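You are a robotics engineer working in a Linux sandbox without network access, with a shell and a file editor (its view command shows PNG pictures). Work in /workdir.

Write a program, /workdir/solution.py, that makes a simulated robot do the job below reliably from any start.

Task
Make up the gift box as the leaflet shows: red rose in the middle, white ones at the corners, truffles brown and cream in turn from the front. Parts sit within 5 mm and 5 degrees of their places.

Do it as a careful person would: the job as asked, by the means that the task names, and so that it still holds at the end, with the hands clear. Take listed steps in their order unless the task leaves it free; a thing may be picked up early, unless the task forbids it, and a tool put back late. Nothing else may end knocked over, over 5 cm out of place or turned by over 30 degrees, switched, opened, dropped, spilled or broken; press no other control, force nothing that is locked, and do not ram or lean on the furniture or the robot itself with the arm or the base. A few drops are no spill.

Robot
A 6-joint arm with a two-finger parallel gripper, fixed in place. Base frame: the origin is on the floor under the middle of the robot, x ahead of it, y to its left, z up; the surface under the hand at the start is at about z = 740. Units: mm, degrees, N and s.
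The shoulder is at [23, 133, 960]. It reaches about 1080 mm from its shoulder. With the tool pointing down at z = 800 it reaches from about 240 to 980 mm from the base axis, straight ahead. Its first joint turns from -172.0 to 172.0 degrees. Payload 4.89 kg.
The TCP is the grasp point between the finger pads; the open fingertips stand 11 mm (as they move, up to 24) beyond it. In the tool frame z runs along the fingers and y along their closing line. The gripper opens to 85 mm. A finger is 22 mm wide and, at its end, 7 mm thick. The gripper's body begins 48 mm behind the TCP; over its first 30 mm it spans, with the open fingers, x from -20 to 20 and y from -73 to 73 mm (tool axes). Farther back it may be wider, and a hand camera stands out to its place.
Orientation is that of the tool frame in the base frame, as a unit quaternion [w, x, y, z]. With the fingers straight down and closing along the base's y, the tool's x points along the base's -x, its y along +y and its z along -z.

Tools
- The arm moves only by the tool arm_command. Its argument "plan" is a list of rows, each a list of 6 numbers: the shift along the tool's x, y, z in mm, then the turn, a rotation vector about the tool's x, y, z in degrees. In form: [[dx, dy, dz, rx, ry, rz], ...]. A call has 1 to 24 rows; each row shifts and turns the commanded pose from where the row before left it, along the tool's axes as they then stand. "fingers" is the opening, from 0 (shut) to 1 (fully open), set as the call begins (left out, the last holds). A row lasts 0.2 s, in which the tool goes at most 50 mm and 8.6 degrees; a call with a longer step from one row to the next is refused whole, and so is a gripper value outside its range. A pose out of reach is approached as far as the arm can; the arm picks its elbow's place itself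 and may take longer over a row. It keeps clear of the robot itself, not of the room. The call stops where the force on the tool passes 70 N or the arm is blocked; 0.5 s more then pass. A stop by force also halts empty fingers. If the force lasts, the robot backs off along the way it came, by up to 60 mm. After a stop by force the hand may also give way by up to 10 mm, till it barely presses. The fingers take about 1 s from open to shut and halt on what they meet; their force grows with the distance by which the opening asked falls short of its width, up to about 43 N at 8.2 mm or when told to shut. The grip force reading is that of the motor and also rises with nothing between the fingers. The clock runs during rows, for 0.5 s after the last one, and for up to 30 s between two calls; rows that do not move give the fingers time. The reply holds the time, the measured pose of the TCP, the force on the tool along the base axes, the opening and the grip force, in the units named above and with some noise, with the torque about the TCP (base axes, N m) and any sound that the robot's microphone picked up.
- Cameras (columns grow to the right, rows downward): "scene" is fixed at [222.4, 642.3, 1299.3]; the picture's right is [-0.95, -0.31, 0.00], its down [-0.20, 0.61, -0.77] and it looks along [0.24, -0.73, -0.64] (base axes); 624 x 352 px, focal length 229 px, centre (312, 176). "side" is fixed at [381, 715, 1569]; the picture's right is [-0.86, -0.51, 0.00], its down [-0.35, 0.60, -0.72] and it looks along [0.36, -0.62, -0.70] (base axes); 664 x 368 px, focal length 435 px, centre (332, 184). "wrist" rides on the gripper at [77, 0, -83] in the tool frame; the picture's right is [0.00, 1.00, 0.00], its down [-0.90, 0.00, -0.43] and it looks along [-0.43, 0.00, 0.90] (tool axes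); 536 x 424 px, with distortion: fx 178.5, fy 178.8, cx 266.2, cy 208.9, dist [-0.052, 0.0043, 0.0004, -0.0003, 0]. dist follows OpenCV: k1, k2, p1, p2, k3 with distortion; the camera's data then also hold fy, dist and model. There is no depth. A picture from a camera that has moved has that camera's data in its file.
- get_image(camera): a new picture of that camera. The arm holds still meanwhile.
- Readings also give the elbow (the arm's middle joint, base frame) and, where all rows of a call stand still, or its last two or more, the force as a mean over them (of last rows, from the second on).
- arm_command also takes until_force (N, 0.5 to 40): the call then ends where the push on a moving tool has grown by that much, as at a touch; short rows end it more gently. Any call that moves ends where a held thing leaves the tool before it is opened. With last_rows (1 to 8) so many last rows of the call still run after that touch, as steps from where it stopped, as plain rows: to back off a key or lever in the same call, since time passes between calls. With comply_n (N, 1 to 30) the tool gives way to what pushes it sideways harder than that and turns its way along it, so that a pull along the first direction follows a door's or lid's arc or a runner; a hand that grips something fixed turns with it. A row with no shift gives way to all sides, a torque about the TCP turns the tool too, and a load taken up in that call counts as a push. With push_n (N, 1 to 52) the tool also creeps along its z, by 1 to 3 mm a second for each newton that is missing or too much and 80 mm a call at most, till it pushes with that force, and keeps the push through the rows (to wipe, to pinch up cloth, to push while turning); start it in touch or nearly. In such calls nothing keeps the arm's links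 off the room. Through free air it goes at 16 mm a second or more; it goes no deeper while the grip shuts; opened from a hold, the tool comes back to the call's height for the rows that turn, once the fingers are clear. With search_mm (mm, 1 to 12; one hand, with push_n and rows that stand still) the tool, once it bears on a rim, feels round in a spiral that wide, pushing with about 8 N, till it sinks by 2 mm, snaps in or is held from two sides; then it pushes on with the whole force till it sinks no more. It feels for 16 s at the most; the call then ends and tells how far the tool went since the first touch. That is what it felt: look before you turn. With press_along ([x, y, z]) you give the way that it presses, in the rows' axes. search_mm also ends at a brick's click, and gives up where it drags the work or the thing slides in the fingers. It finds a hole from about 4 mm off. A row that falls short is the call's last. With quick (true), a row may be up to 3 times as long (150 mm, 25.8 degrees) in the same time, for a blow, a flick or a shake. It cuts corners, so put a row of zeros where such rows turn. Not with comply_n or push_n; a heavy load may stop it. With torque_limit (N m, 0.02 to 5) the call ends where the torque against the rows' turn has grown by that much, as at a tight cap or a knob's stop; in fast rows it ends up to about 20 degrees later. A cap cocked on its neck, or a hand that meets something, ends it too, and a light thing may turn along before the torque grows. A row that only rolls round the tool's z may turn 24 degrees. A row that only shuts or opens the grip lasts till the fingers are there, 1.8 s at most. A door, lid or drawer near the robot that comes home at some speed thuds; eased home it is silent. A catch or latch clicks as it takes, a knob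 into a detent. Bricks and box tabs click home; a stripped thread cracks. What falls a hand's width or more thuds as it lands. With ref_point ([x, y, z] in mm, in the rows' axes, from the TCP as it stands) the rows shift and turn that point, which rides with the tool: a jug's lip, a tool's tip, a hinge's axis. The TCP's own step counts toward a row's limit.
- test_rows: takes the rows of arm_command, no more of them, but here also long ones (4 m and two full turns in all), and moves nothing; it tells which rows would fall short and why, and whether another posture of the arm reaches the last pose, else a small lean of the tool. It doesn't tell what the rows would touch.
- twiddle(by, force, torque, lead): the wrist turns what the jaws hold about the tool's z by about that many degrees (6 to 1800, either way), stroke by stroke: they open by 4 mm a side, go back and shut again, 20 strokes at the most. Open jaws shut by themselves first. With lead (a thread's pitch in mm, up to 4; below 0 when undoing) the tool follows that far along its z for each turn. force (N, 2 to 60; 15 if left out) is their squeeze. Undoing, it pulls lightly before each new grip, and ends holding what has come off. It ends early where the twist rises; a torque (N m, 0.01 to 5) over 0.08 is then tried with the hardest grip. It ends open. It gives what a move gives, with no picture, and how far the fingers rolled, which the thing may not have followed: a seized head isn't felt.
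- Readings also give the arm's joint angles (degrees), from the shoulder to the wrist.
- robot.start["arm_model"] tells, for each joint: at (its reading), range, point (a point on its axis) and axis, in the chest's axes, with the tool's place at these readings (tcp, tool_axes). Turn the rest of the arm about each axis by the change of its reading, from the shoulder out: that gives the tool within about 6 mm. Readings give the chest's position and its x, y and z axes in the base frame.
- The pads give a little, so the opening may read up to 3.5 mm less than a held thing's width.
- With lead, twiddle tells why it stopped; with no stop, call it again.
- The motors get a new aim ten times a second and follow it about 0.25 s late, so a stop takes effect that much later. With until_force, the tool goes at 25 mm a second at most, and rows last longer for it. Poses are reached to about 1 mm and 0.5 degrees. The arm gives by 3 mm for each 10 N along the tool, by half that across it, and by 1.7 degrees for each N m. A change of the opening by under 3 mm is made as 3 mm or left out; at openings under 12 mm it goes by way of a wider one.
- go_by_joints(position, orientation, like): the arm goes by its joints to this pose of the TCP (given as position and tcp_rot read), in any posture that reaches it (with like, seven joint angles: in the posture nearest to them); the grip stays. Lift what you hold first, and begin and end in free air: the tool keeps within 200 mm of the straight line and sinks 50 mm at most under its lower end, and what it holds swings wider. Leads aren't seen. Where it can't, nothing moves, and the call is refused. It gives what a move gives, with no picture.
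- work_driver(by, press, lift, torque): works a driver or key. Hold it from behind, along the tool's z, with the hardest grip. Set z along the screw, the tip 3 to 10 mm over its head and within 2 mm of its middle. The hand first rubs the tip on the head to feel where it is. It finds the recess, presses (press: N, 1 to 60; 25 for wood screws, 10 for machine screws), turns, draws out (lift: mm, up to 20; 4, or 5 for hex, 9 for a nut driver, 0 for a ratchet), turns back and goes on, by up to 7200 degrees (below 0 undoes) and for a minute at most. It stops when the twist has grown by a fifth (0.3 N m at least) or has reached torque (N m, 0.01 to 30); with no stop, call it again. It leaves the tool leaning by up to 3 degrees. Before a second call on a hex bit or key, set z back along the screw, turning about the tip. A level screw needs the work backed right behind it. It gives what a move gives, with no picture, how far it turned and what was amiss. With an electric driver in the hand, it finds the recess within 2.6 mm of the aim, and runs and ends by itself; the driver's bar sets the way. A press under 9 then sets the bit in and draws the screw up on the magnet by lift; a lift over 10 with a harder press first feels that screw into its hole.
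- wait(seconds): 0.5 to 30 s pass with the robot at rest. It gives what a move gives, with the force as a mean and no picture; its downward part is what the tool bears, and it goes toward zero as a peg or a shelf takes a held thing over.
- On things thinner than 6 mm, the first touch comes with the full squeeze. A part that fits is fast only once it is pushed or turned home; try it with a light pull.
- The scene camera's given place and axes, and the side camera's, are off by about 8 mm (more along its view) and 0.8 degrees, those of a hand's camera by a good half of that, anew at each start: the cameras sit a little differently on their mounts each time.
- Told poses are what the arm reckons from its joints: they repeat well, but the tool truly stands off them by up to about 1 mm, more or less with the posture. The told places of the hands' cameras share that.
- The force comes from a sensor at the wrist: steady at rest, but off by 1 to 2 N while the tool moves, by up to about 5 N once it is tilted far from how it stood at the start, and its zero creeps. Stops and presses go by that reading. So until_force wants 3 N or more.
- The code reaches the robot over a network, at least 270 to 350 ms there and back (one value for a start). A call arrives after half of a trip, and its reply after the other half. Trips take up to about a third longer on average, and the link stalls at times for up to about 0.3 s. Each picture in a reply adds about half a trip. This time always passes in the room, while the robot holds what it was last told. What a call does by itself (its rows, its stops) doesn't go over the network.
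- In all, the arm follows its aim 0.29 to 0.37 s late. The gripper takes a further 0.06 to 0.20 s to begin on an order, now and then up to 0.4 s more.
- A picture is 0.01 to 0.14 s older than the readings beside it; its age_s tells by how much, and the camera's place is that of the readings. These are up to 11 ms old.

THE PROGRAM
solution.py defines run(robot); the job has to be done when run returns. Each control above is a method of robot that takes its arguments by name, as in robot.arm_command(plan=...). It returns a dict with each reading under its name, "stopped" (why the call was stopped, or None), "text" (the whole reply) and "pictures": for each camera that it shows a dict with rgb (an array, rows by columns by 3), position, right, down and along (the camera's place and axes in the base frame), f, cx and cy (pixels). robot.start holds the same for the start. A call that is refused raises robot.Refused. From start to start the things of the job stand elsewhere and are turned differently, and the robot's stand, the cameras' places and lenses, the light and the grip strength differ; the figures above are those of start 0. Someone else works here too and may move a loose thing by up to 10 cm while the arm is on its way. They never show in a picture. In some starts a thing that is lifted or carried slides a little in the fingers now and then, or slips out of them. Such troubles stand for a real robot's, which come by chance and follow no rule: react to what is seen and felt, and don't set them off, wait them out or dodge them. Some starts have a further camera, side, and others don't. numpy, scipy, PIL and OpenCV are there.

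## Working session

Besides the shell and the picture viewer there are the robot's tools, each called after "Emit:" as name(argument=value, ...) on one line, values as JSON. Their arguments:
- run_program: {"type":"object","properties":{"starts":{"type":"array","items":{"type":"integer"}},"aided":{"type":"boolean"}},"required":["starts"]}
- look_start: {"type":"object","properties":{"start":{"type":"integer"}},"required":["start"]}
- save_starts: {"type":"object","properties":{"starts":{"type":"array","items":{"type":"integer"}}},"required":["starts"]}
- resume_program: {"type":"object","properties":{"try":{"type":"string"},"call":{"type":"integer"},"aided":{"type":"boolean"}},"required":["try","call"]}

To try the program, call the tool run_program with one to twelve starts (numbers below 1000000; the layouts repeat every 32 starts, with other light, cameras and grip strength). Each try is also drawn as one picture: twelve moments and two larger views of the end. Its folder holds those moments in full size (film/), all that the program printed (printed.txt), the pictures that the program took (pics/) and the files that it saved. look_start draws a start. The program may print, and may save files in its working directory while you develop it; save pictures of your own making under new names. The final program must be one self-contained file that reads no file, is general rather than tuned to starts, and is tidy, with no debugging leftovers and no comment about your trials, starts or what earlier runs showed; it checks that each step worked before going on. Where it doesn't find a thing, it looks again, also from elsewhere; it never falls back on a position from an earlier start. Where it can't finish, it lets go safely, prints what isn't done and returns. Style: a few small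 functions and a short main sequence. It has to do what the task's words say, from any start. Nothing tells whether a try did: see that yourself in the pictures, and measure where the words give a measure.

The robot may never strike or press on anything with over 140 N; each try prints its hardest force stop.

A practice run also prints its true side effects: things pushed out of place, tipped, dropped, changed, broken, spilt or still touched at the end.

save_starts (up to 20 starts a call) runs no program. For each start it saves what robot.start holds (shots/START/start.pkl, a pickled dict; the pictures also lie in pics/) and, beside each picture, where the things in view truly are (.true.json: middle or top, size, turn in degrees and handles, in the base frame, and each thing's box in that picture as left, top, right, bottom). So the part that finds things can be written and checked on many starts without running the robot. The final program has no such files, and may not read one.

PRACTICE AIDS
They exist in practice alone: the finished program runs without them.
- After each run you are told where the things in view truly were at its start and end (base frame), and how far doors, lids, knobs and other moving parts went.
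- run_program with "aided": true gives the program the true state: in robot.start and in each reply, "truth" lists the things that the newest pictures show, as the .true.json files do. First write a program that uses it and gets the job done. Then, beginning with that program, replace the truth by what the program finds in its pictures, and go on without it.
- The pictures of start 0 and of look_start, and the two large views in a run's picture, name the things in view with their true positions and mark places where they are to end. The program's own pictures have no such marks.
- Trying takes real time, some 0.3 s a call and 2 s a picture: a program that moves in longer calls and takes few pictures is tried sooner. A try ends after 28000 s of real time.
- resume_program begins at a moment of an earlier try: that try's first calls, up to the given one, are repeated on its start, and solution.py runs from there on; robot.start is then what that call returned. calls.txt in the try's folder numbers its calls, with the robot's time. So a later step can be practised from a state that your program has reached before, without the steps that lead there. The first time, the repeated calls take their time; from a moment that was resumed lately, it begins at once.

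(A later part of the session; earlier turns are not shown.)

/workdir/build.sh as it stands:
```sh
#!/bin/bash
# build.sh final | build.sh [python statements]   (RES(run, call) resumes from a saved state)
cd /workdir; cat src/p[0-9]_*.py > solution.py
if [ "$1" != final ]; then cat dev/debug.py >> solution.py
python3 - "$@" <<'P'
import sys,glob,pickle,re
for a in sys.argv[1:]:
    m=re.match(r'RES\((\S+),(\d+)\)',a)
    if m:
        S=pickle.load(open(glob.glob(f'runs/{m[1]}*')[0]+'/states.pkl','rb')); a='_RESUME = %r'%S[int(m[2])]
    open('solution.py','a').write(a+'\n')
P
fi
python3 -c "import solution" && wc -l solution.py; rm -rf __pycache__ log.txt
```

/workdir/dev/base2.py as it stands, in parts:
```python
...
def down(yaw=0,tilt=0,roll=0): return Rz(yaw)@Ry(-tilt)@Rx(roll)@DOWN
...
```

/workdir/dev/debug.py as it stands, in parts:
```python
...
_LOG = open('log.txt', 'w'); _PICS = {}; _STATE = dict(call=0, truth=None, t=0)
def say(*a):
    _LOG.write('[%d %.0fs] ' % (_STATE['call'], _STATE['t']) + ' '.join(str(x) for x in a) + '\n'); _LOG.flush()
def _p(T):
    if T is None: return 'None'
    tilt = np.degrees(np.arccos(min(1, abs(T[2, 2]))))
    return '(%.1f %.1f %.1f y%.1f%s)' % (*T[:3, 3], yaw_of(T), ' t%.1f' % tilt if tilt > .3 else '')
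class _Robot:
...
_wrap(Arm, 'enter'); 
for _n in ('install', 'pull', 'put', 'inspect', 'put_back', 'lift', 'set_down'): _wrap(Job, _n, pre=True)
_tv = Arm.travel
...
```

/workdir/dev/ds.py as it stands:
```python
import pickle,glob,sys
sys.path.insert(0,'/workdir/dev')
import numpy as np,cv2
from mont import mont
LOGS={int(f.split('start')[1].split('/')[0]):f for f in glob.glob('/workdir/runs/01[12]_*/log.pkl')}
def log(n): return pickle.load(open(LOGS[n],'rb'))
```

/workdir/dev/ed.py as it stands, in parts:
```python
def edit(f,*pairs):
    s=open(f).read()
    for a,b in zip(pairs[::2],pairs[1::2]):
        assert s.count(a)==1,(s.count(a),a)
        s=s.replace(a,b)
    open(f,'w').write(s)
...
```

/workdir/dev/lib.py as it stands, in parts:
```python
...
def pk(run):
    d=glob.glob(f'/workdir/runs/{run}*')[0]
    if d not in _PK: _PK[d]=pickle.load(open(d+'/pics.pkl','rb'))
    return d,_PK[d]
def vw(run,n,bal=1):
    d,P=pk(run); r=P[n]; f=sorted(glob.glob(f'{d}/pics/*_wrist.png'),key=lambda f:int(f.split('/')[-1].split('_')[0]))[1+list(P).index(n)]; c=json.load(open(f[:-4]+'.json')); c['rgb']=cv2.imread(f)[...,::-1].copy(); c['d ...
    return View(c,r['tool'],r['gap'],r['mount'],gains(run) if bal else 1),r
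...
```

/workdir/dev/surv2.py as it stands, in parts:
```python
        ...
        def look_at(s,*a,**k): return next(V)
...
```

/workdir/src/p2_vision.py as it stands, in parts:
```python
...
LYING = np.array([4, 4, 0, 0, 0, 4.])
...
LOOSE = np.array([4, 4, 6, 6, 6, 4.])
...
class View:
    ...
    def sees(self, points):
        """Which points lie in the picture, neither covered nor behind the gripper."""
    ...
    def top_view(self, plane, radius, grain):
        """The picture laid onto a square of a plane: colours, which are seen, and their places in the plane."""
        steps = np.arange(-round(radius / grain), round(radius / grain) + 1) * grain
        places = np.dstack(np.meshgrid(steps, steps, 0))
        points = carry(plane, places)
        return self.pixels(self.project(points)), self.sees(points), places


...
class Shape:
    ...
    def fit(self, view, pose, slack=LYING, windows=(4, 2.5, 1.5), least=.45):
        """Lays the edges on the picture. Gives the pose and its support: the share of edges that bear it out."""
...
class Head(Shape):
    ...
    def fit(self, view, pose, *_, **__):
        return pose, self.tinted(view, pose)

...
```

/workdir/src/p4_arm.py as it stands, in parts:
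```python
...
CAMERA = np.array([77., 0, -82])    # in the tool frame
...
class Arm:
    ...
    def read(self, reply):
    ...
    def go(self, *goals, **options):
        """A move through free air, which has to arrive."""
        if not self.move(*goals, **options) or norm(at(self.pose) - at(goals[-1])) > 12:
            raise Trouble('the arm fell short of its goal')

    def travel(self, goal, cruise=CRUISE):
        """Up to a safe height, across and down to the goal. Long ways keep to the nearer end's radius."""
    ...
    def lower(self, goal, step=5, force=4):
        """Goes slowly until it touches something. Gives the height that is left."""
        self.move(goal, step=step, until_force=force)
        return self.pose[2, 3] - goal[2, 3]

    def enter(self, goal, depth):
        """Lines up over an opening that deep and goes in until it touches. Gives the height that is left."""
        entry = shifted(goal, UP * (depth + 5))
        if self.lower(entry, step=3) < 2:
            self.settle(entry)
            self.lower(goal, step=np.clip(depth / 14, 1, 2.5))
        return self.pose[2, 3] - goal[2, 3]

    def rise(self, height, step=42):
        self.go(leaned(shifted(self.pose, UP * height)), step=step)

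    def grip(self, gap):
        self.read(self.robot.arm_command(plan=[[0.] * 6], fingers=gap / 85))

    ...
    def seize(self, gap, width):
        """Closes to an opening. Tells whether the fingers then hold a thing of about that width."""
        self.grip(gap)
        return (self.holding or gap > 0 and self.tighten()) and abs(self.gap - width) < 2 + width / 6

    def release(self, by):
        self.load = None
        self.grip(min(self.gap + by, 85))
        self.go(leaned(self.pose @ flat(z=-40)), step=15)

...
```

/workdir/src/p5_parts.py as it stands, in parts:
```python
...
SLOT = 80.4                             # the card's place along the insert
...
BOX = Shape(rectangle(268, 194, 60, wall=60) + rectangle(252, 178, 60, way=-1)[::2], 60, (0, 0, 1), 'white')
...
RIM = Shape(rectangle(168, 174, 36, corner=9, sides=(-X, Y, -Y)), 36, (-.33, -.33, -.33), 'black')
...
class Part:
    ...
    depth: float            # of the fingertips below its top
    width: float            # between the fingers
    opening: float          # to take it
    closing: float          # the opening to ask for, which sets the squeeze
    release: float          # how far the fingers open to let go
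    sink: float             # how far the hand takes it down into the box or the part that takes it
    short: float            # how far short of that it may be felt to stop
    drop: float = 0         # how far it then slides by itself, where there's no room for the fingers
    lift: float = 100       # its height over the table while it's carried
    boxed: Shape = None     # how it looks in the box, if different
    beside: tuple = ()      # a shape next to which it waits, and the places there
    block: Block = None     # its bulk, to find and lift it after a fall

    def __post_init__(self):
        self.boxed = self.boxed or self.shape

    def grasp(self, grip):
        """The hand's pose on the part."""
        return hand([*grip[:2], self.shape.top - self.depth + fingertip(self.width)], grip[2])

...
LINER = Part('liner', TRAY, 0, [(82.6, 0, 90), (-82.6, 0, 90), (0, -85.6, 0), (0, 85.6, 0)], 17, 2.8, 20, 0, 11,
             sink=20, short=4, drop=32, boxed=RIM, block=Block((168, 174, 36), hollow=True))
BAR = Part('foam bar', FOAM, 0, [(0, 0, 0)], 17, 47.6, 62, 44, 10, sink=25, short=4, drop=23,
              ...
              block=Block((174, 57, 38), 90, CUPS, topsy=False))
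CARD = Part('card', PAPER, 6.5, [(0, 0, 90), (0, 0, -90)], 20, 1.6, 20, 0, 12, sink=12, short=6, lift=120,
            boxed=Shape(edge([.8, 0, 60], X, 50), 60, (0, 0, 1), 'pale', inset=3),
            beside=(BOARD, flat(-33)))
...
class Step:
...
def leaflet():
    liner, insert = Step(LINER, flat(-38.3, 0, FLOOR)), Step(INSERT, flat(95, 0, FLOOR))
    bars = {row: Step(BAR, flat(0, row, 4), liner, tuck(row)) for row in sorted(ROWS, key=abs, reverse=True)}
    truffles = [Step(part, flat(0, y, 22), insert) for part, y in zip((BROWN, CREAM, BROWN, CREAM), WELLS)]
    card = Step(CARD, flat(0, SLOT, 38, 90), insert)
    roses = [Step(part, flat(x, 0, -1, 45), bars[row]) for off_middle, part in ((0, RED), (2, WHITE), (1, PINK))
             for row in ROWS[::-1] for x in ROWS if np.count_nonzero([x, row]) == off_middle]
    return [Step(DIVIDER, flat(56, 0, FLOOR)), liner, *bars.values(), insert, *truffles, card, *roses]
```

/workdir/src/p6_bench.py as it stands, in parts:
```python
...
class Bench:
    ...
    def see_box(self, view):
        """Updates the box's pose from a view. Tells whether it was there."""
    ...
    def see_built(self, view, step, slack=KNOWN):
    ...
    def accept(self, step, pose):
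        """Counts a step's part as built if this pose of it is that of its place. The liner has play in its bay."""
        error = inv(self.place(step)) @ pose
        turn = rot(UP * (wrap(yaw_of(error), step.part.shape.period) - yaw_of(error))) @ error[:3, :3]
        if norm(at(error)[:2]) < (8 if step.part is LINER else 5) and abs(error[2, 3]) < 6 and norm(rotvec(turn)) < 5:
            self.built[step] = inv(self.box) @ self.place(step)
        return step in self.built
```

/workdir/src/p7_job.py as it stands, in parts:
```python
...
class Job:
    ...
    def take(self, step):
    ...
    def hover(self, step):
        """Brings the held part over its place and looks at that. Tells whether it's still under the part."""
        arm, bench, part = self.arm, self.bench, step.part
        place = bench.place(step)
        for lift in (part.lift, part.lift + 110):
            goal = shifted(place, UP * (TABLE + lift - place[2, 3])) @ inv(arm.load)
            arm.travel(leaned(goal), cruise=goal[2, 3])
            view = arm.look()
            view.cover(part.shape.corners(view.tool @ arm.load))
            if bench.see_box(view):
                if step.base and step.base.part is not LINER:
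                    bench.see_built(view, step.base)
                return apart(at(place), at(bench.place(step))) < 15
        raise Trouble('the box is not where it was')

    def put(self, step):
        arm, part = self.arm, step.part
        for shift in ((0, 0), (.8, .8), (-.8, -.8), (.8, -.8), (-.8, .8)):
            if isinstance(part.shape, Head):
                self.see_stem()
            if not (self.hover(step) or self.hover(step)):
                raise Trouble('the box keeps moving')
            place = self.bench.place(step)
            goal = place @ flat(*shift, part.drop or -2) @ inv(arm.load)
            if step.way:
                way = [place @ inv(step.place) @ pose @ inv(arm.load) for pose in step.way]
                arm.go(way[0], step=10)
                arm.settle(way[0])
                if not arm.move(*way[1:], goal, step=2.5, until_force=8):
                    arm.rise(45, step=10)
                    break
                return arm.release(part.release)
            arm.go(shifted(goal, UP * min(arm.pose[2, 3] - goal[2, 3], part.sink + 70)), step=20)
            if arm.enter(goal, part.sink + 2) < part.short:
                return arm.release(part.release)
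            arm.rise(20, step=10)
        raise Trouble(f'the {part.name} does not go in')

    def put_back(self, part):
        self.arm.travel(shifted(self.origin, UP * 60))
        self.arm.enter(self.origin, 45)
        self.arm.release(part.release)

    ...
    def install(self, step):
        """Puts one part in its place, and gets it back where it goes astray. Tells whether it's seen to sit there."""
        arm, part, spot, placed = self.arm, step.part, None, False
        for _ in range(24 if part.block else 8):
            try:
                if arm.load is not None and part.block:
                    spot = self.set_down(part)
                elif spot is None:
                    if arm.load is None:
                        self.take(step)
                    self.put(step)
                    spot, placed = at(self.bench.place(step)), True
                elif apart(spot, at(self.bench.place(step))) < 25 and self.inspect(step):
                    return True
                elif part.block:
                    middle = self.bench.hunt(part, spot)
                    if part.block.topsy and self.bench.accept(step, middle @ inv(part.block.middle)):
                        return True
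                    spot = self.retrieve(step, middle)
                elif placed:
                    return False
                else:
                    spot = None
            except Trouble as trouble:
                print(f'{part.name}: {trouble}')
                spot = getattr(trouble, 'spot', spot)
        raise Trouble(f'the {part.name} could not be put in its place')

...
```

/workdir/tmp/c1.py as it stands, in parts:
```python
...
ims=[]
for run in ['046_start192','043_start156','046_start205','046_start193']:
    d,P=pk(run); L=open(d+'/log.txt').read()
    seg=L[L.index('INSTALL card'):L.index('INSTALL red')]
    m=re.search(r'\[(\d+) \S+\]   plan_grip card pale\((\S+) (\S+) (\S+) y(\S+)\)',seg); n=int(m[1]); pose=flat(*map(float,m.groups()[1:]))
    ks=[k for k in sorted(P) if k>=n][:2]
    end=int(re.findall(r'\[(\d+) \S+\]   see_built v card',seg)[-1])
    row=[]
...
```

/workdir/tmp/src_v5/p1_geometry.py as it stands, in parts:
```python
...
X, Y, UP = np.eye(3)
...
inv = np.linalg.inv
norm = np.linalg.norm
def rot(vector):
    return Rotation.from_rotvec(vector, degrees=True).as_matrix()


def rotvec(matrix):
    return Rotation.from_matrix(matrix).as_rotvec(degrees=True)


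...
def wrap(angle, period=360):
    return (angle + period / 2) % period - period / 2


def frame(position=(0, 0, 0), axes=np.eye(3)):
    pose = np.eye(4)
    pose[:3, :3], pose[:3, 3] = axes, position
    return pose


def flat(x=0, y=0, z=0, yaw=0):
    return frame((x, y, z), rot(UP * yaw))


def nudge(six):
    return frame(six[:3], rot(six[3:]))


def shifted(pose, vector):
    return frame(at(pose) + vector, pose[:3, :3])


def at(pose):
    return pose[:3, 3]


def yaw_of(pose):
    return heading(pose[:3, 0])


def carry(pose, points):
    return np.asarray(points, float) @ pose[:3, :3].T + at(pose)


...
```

View /workdir/tmp/v.png

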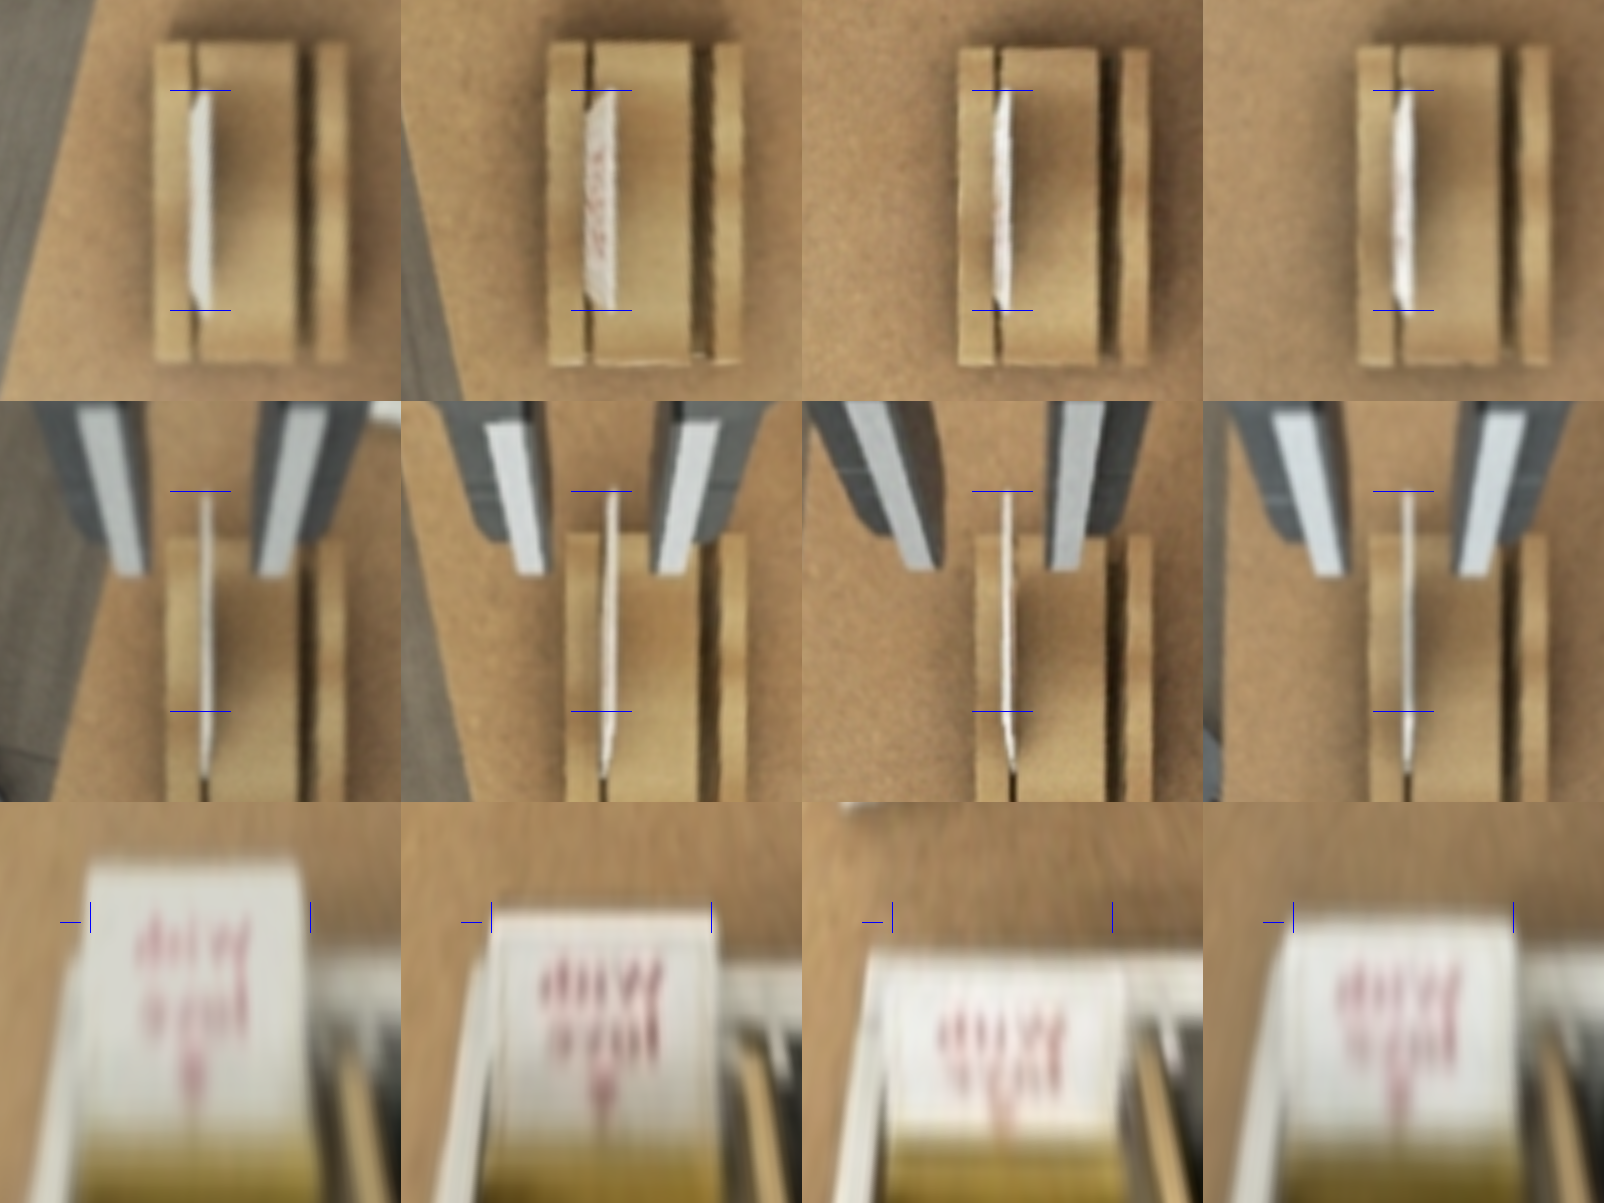

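```bash
cd /workdir; cat > tmp/c2.py <<'E'
import sys; sys.path.insert(0,'dev')
from lib import *
import re
runs=['046_start192','043_start156','043_start162','043_start169','046_start199','046_start202','046_start205','046_start193','046_start195','046_start203']
ims=[]
for run in runs:
    d,P=pk(run); L=open(d+'/log.txt').read()
    seg=L[L.index('INSTALL card'):L.index('INSTALL red')]
    end=int(re.findall(r'\[(\d+) \S+\]   see_built v card',seg)[-1])
    c=[]
    for k in sorted(P):
        if k<end: continue
        r=P[k]; ins=[p for nme,p in r['built'] if nme=='insert'][0]; pl=r['box']@ins@flat(0,SLOT,38,90)
        eye=at(inv(pl)@r['tool']@frame(CAMERA))
        if norm(eye[:2])<260: c.append((k,eye,pl))
    out=[]
    for k,eye,pl in c:
        v,r=vw(run,k)
        if not v.sees(carry(pl,[[0,-25,60],[0,25,60]])).all(): continue
        box,s=BOX.fit(v,r['box'],least=.2)
        if s<.6: continue
        pl=box@inv(r['box'])@pl
        out.append((k,eye,v,pl))
    sel=[out[0]]+[out[i] for i in (len(out)//3,-3,-2,-1)]
    row=[]
    for k,eye,v,pl in sel:
        rgb,seen,_=v.top_view(pl@flat(z=60),40,.25); im=np.ascontiguousarray(rgb[::-1,80:240,::-1].clip(0,255).astype(np.uint8))
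        for x in (-5,0,5):
            cv2.line(im,(80+4*x,20),(80+4*x,55),(255,0,0),1); cv2.line(im,(80+4*x,265),(80+4*x,300),(255,0,0),1)
        cv2.putText(im,'%s %d e%d'%(run[-3:],k,eye[0]),(2,12),0,.4,(0,0,255)); row.append(im)
    ims.append(np.hstack(row))
cv2.imwrite('tmp/v.png',np.vstack([np.hstack(ims[i:i+2]) for i in range(0,10,2)]))
E
python3 tmp/c2.py
```

```text
(no output)
```

View /workdir/tmp/v.png

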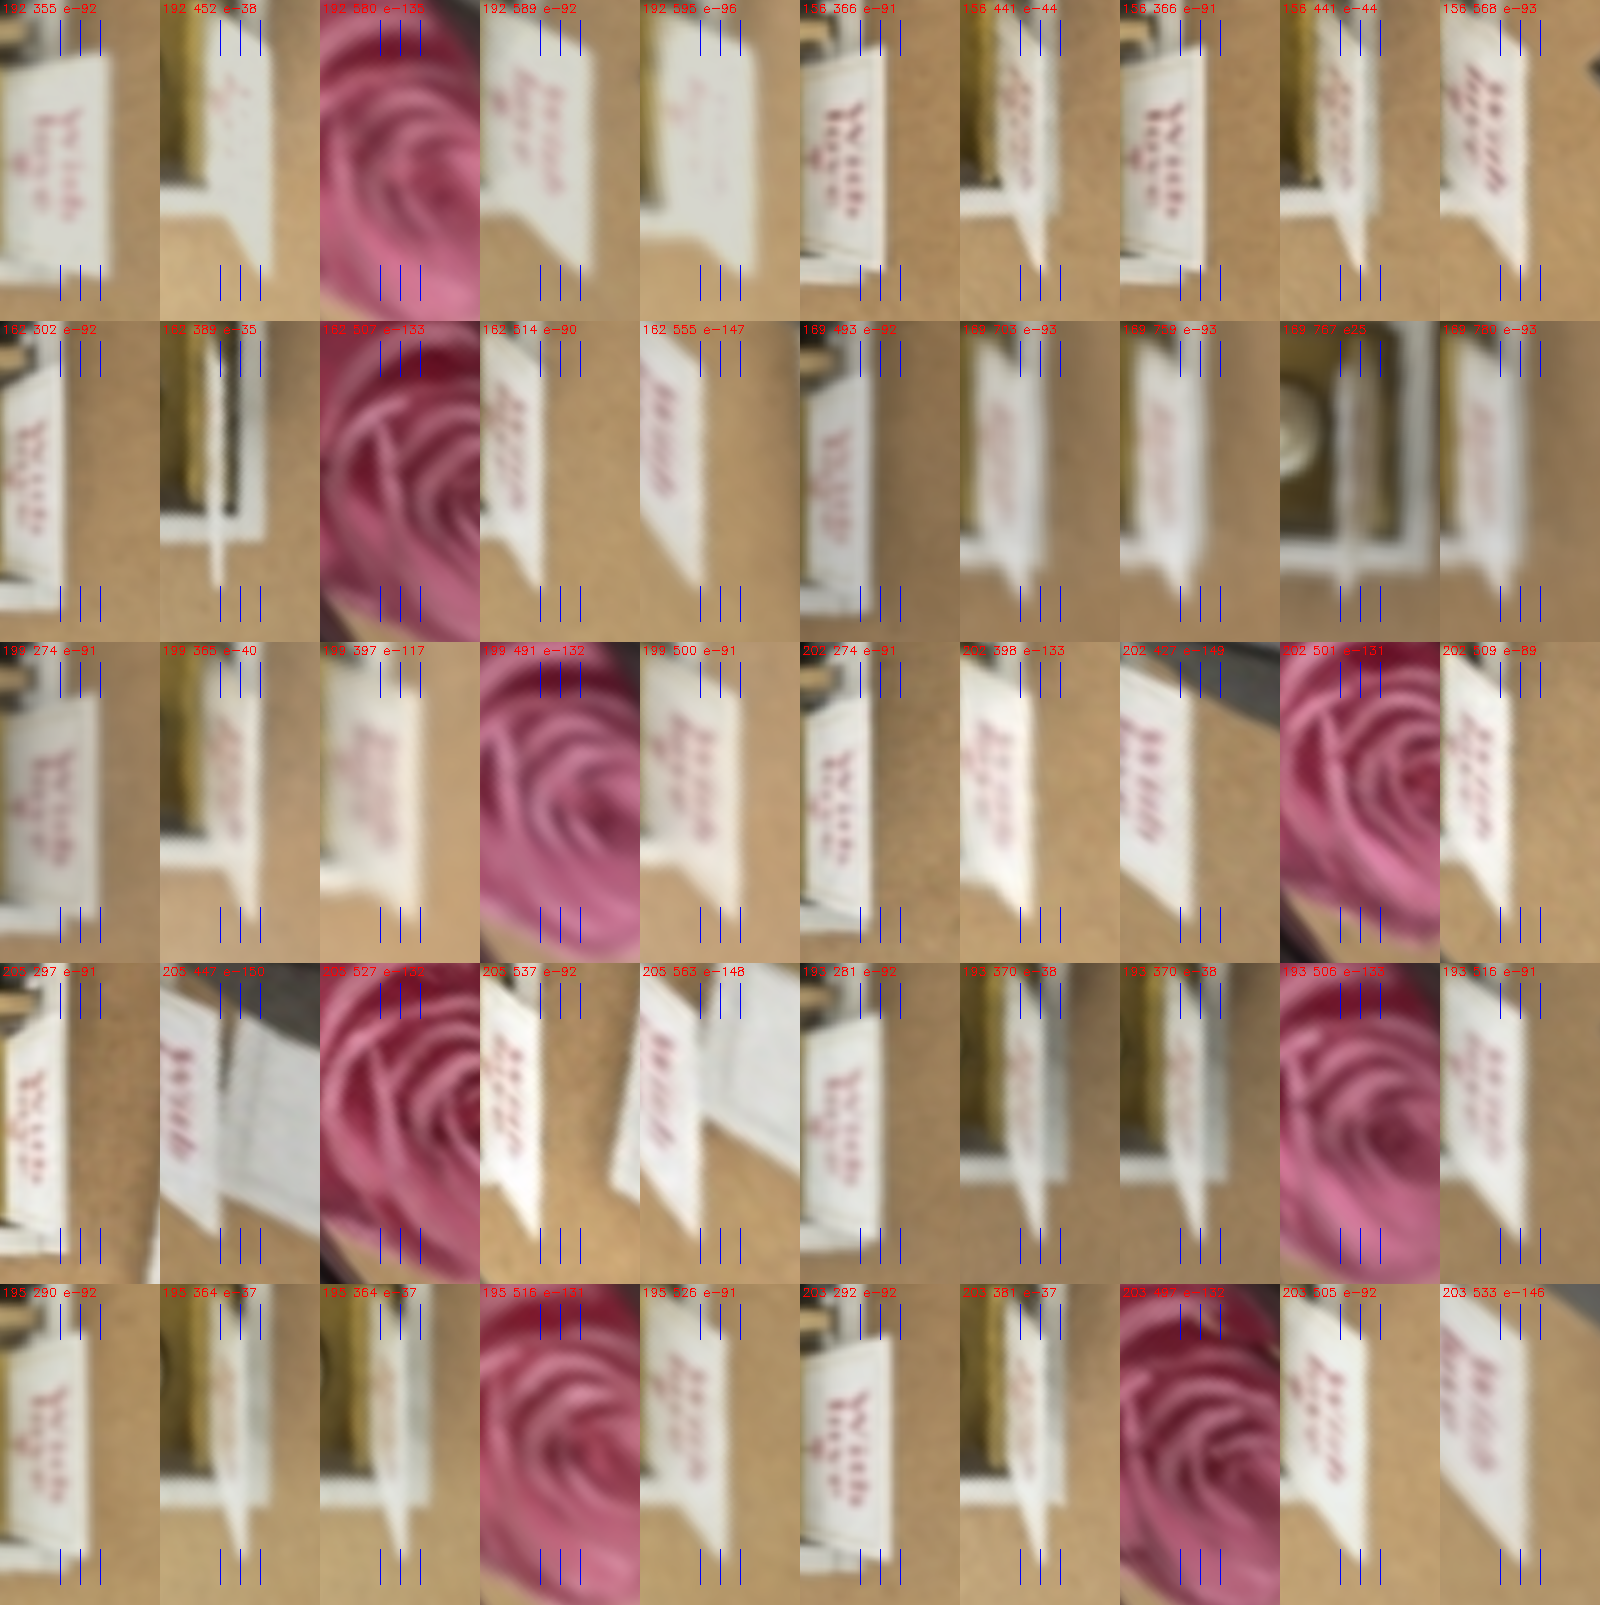

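```bash
cd /workdir; cat > tmp/exp.py <<'E'
def run(robot):
    job = Job(_Robot(robot)); arm, bench = job.arm, job.bench; step = job.todo[0]; part = step.part
    step.place = flat(-1.2, SLOT, 38, 90)
    job.take(step); job.put(step); g = part.grasp(part.grips[0])
    def measure(tag):
        place = bench.place(step)
        v = arm.look_at(carry(place, [-110, 0, 60]), 200, yaw_of(place), off=-5); bench.see_box(v); bench.see_built(v, step.base, LYING)
        say('RES', tag, 'top %.1f' % at(inv(bench.place(step)) @ part.boxed.fit(v, bench.place(step), LYING, (8, 4, 2.5, 1.5), least=.2)[0])[0], 'insert', _p(bench.built[step.base]))
    measure('first')
    for k in range(24):
        lean, push, up = [(0, 0, 0), (2.5, 1, 1), (0, 0, 1), (-2.5, -1, 1)][k % 4]
        place = bench.place(step); goal = place @ g
        arm.grip(20); arm.travel(shifted(goal, UP * 45)); arm.enter(goal, 20); arm.grip(0); arm.load = inv(g)
        if up:
            arm.go(place @ nudge([-push, 0, 2.5, 0, -lean, 0]) @ g, step=1)
            arm.lower(place @ nudge([-push, 0, -2, 0, -lean, 0]) @ g, step=1, force=3)
        arm.release(12); measure((lean, push, up))
    _LOG.flush()
E
./build.sh "RES(046_start205,273)" "$(cat tmp/exp.py)"; grep -n "^273\|^ *273" runs/046_start205/calls.txt | head -2; ls runs | tail -3
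```

```text
1421 solution.py
273:273 618.2 s get_image
046_start204
046_start205
047_start192
```

Emit:
resume_program(try="046_start205", call=273, aided=true)

```text
start 205: the program ran to its end; ended at 1305 s after 310 calls; force stops 0; side effects: none; picture: runs/048_start205/film.png
truly, at the start (base frame, mm): wooden gift box middle [736.0, -64.0, 770.0], turned -87.0 degrees; plywood divider middle [593.0, -74.0, 771.0], turned 6.0 degrees; plastic liner middle [589.0, -316.0, 758.0], turned -96.0 degrees; foam bar middle [789.0, -251.0, 762.0], turned -2.0 degrees; foam bar middle [794.0, -377.0, 762.0], turned -9.0 degrees; foam bar middle [899.0, -519.0, 762.0], turned -28.0 degrees; short rose middle [712.0, 328.0, 795.0], turned -82.0 degrees; short rose middle [787.0, 340.0, 795.0], turned -42.0 degrees; short rose middle [658.0, 169.0, 795.0], turned -2.0 degrees; short rose middle [731.0, 180.0, 795.0], turned 38.0 degrees; short rose middle [809.0, 187.0, 795.0], turned 78.0 degrees; short rose middle [634.0, 318.0, 795.0], turned 118.0 degrees; short rose middle [795.0, 263.0, 795.0], turned 158.0 degrees; short rose middle [646.0, 242.0, 795.0], turned -162.0 degrees; short rose middle [722.0, 252.0, 795.0], turned -122.0 degrees; truffle insert middle [669.0, -558.0, 765.0], turned 20.0 degrees
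truly, at the end (base frame, mm): wooden gift box middle [736.0, -64.0, 770.0], turned -87.0 degrees; plywood divider middle [739.0, -121.0, 773.0], turned 93.0 degrees; plastic liner middle [732.0, -26.0, 766.0], turned -87.0 degrees; foam bar middle [678.0, -30.0, 774.0], turned 93.0 degrees; foam bar middle [789.0, -24.0, 774.0], turned 93.0 degrees; foam bar middle [734.0, -27.0, 774.0], turned -87.0 degrees; short rose middle [712.0, 328.0, 795.0], turned -82.0 degrees; short rose middle [787.0, 340.0, 795.0], turned -42.0 degrees; short rose middle [658.0, 169.0, 795.0], turned -2.0 degrees; short rose middle [731.0, 180.0, 795.0], turned 38.0 degrees; short rose middle [809.0, 187.0, 795.0], turned 78.0 degrees; short rose middle [634.0, 318.0, 795.0], turned 118.0 degrees; short rose middle [795.0, 263.0, 795.0], turned 158.0 degrees; short rose middle [646.0, 242.0, 795.0], turned -162.0 degrees; short rose middle [722.0, 252.0, 795.0], turned -122.0 degrees; truffle insert middle [740.0, -160.0, 773.0], turned -87.0 degrees
```

```bash
cd /workdir; grep -E "RES|14 ->" runs/048_start205/log.txt | cut -c1-120 | sort -k4,6 -s
```

```text
[69 772s] RES (-2.5, -1, 1) top 3.5 insert (95.2 -2.3 8.0 y-0.4)
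[117 880s] RES (-2.5, -1, 1) top 3.3 insert (95.7 -2.4 8.0 y-0.7)
[167 988s] RES (-2.5, -1, 1) top 4.1 insert (95.3 -2.3 8.0 y-0.5)
[215 1094s] RES (-2.5, -1, 1) top 4.0 insert (94.9 -2.4 8.0 y-0.3)
[264 1201s] RES (-2.5, -1, 1) top 7.1 insert (95.1 -1.8 8.0 y-0.7)
[310 1304s] RES (-2.5, -1, 1) top 3.7 insert (95.2 -1.9 8.0 y-0.7)
[32 689s] RES (0, 0, 0) top -0.1 insert (95.1 -0.4 8.0 y-0.1)
[81 797s] RES (0, 0, 0) top 0.3 insert (95.2 -2.5 8.0 y-0.3)
[129 905s] RES (0, 0, 0) top 4.3 insert (95.7 -2.4 8.0 y-0.7)
[176 1010s] RES (0, 0, 0) top -0.1 insert (95.1 -2.4 8.0 y-0.4)
[225 1116s] RES (0, 0, 0) top -0.3 insert (94.7 -2.4 8.0 y-0.3)
[273 1223s] RES (0, 0, 0) top -0.4 insert (95.0 -2.4 8.0 y-0.7)
[56 744s] RES (0, 0, 1) top -0.3 insert (95.3 -2.5 8.0 y-0.3)
[106 854s] RES (0, 0, 1) top -0.0 insert (95.7 -2.7 8.0 y-0.8)
[155 961s] RES (0, 0, 1) top -0.0 insert (95.5 -2.7 8.0 y-0.5)
[201 1065s] RES (0, 0, 1) top -0.1 insert (94.7 -2.6 8.0 y-0.2)
[250 1171s] RES (0, 0, 1) top -0.2 insert (95.0 -2.4 8.0 y-0.5)
[299 1279s] RES (0, 0, 1) top -0.2 insert (95.3 -2.4 8.0 y-0.6)
[43 715s] RES (2.5, 1, 1) top -1.9 insert (95.3 -2.6 8.0 y-0.3)
[95 828s] RES (2.5, 1, 1) top -2.7 insert (95.1 -2.6 8.0 y-0.2)
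[141 932s] RES (2.5, 1, 1) top -2.1 insert (95.6 -2.8 8.0 y-0.5)
[187 1036s] RES (2.5, 1, 1) top -2.6 insert (95.2 -2.5 8.0 y-0.3)
[236 1142s] RES (2.5, 1, 1) top -3.1 insert (94.8 -2.4 8.0 y-0.2)
[286 1251s] RES (2.5, 1, 1) top -3.1 insert (95.2 -2.3 8.0 y-0.3)
[16 656s]   enter (822.7 -152.8 848.3 y-87.1) 14 -> 2.29 
[20 663s] RES first top -2.6 insert (95.2 -0.5 8.0 y-0.2)
```

```bash
cd /workdir; cp -r src tmp/src_v6; cat dev/ed.py; cat > tmp/e.py <<'E'
import sys; sys.path.insert(0,'dev')
from ed import edit
edit('src/p5_parts.py',
"    lift: float = 100       # its height over the table while it's carried\n",
"    lift: float = 100       # its height over the table while it's carried\n    play: float = 5         # how far its top may be seen off its place\n",
"sink=20, short=4, drop=32, boxed=RIM,", "sink=20, short=4, drop=32, play=8, boxed=RIM,",
"sink=12, short=6, lift=120,\n", "sink=12, short=6, lift=120, play=2.5,\n",
"card = Step(CARD, flat(0, SLOT, 38, 90), insert)", "card = Step(CARD, flat(-1.2, SLOT, 38, 90), insert)")
edit('src/p6_bench.py',
'''        """Counts a step's part as built if this pose of it is that of its place. The liner has play in its bay."""
        error = inv(self.place(step)) @ pose
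        turn = rot(UP * (wrap(yaw_of(error), step.part.shape.period) - yaw_of(error))) @ error[:3, :3]
        if norm(at(error)[:2]) < (8 if step.part is LINER else 5) and abs(error[2, 3]) < 6 and norm(rotvec(turn)) < 5:
''',
'''        """Counts a step's part as built if this pose of it is that of its place."""
        shape, error = step.part.shape, inv(self.place(step)) @ pose
        turn = rot(UP * (wrap(yaw_of(error), shape.period) - yaw_of(error))) @ error[:3, :3]
        if norm(carry(error, UP * shape.top)[:2]) < step.part.play and abs(error[2, 3]) < 6 and norm(rotvec(turn)) < 5:
''')
edit('src/p7_job.py',
"((0, 0), (.8, .8), (-.8, -.8), (.8, -.8), (-.8, .8))", "((0, 0), (.5, .5), (-.5, -.5), (1, -1), (-1, 1))",
'''    def put_back(self, part):
''',
'''    def straighten(self, step):
        """Stands up the card, which has play in its slot: takes hold of it, lifts it a little and sets it down."""
        arm, part = self.arm, step.part
        goal = self.bench.place(step) @ part.grasp(part.grips[0])
        arm.grip(part.opening)
        arm.travel(shifted(goal, UP * 45))
        if arm.enter(goal, part.depth) < 4 and arm.seize(part.closing, part.width):
            arm.rise(2.5, step=1)
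            arm.lower(shifted(goal, -2 * UP), step=1, force=3)
        arm.release(part.release)

    def put_back(self, part):
''',
'''            bench.see_box(view)
            pose, support = part.boxed.fit(view, bench.place(step), LOOSE, (6, 4, 2.5, 1.5), least=.2)
''',
'''            if bench.see_box(view) and part is CARD:
                bench.see_built(view, step.base, LYING)
            pose, support = part.boxed.fit(view, bench.place(step), LOOSE, (6, 4, 2.5, 1.5), least=.2)
''',
"for _ in range(24 if part.block else 8):", "for attempt in range(24 if part.block else 12):",
'''                elif placed:
                    return False
''',
'''                elif placed and part is CARD and attempt < 10:
                    self.straighten(step)
                elif placed:
                    return False
''')
E
python3 tmp/e.py; sed -i "s/'lift', 'set_down')/'lift', 'set_down', 'straighten')/" dev/debug.py; ./build.sh
```

```text
def edit(f,*pairs):
    s=open(f).read()
    for a,b in zip(pairs[::2],pairs[1::2]):
        assert s.count(a)==1,(s.count(a),a)
        s=s.replace(a,b)
    open(f,'w').write(s)
def between(f,a,b,new):
    s=open(f).read(); i=s.index(a); j=s.index(b,i+1) if b else len(s); open(f,'w').write(s[:i]+new+s[j:])
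1417 solution.py
```

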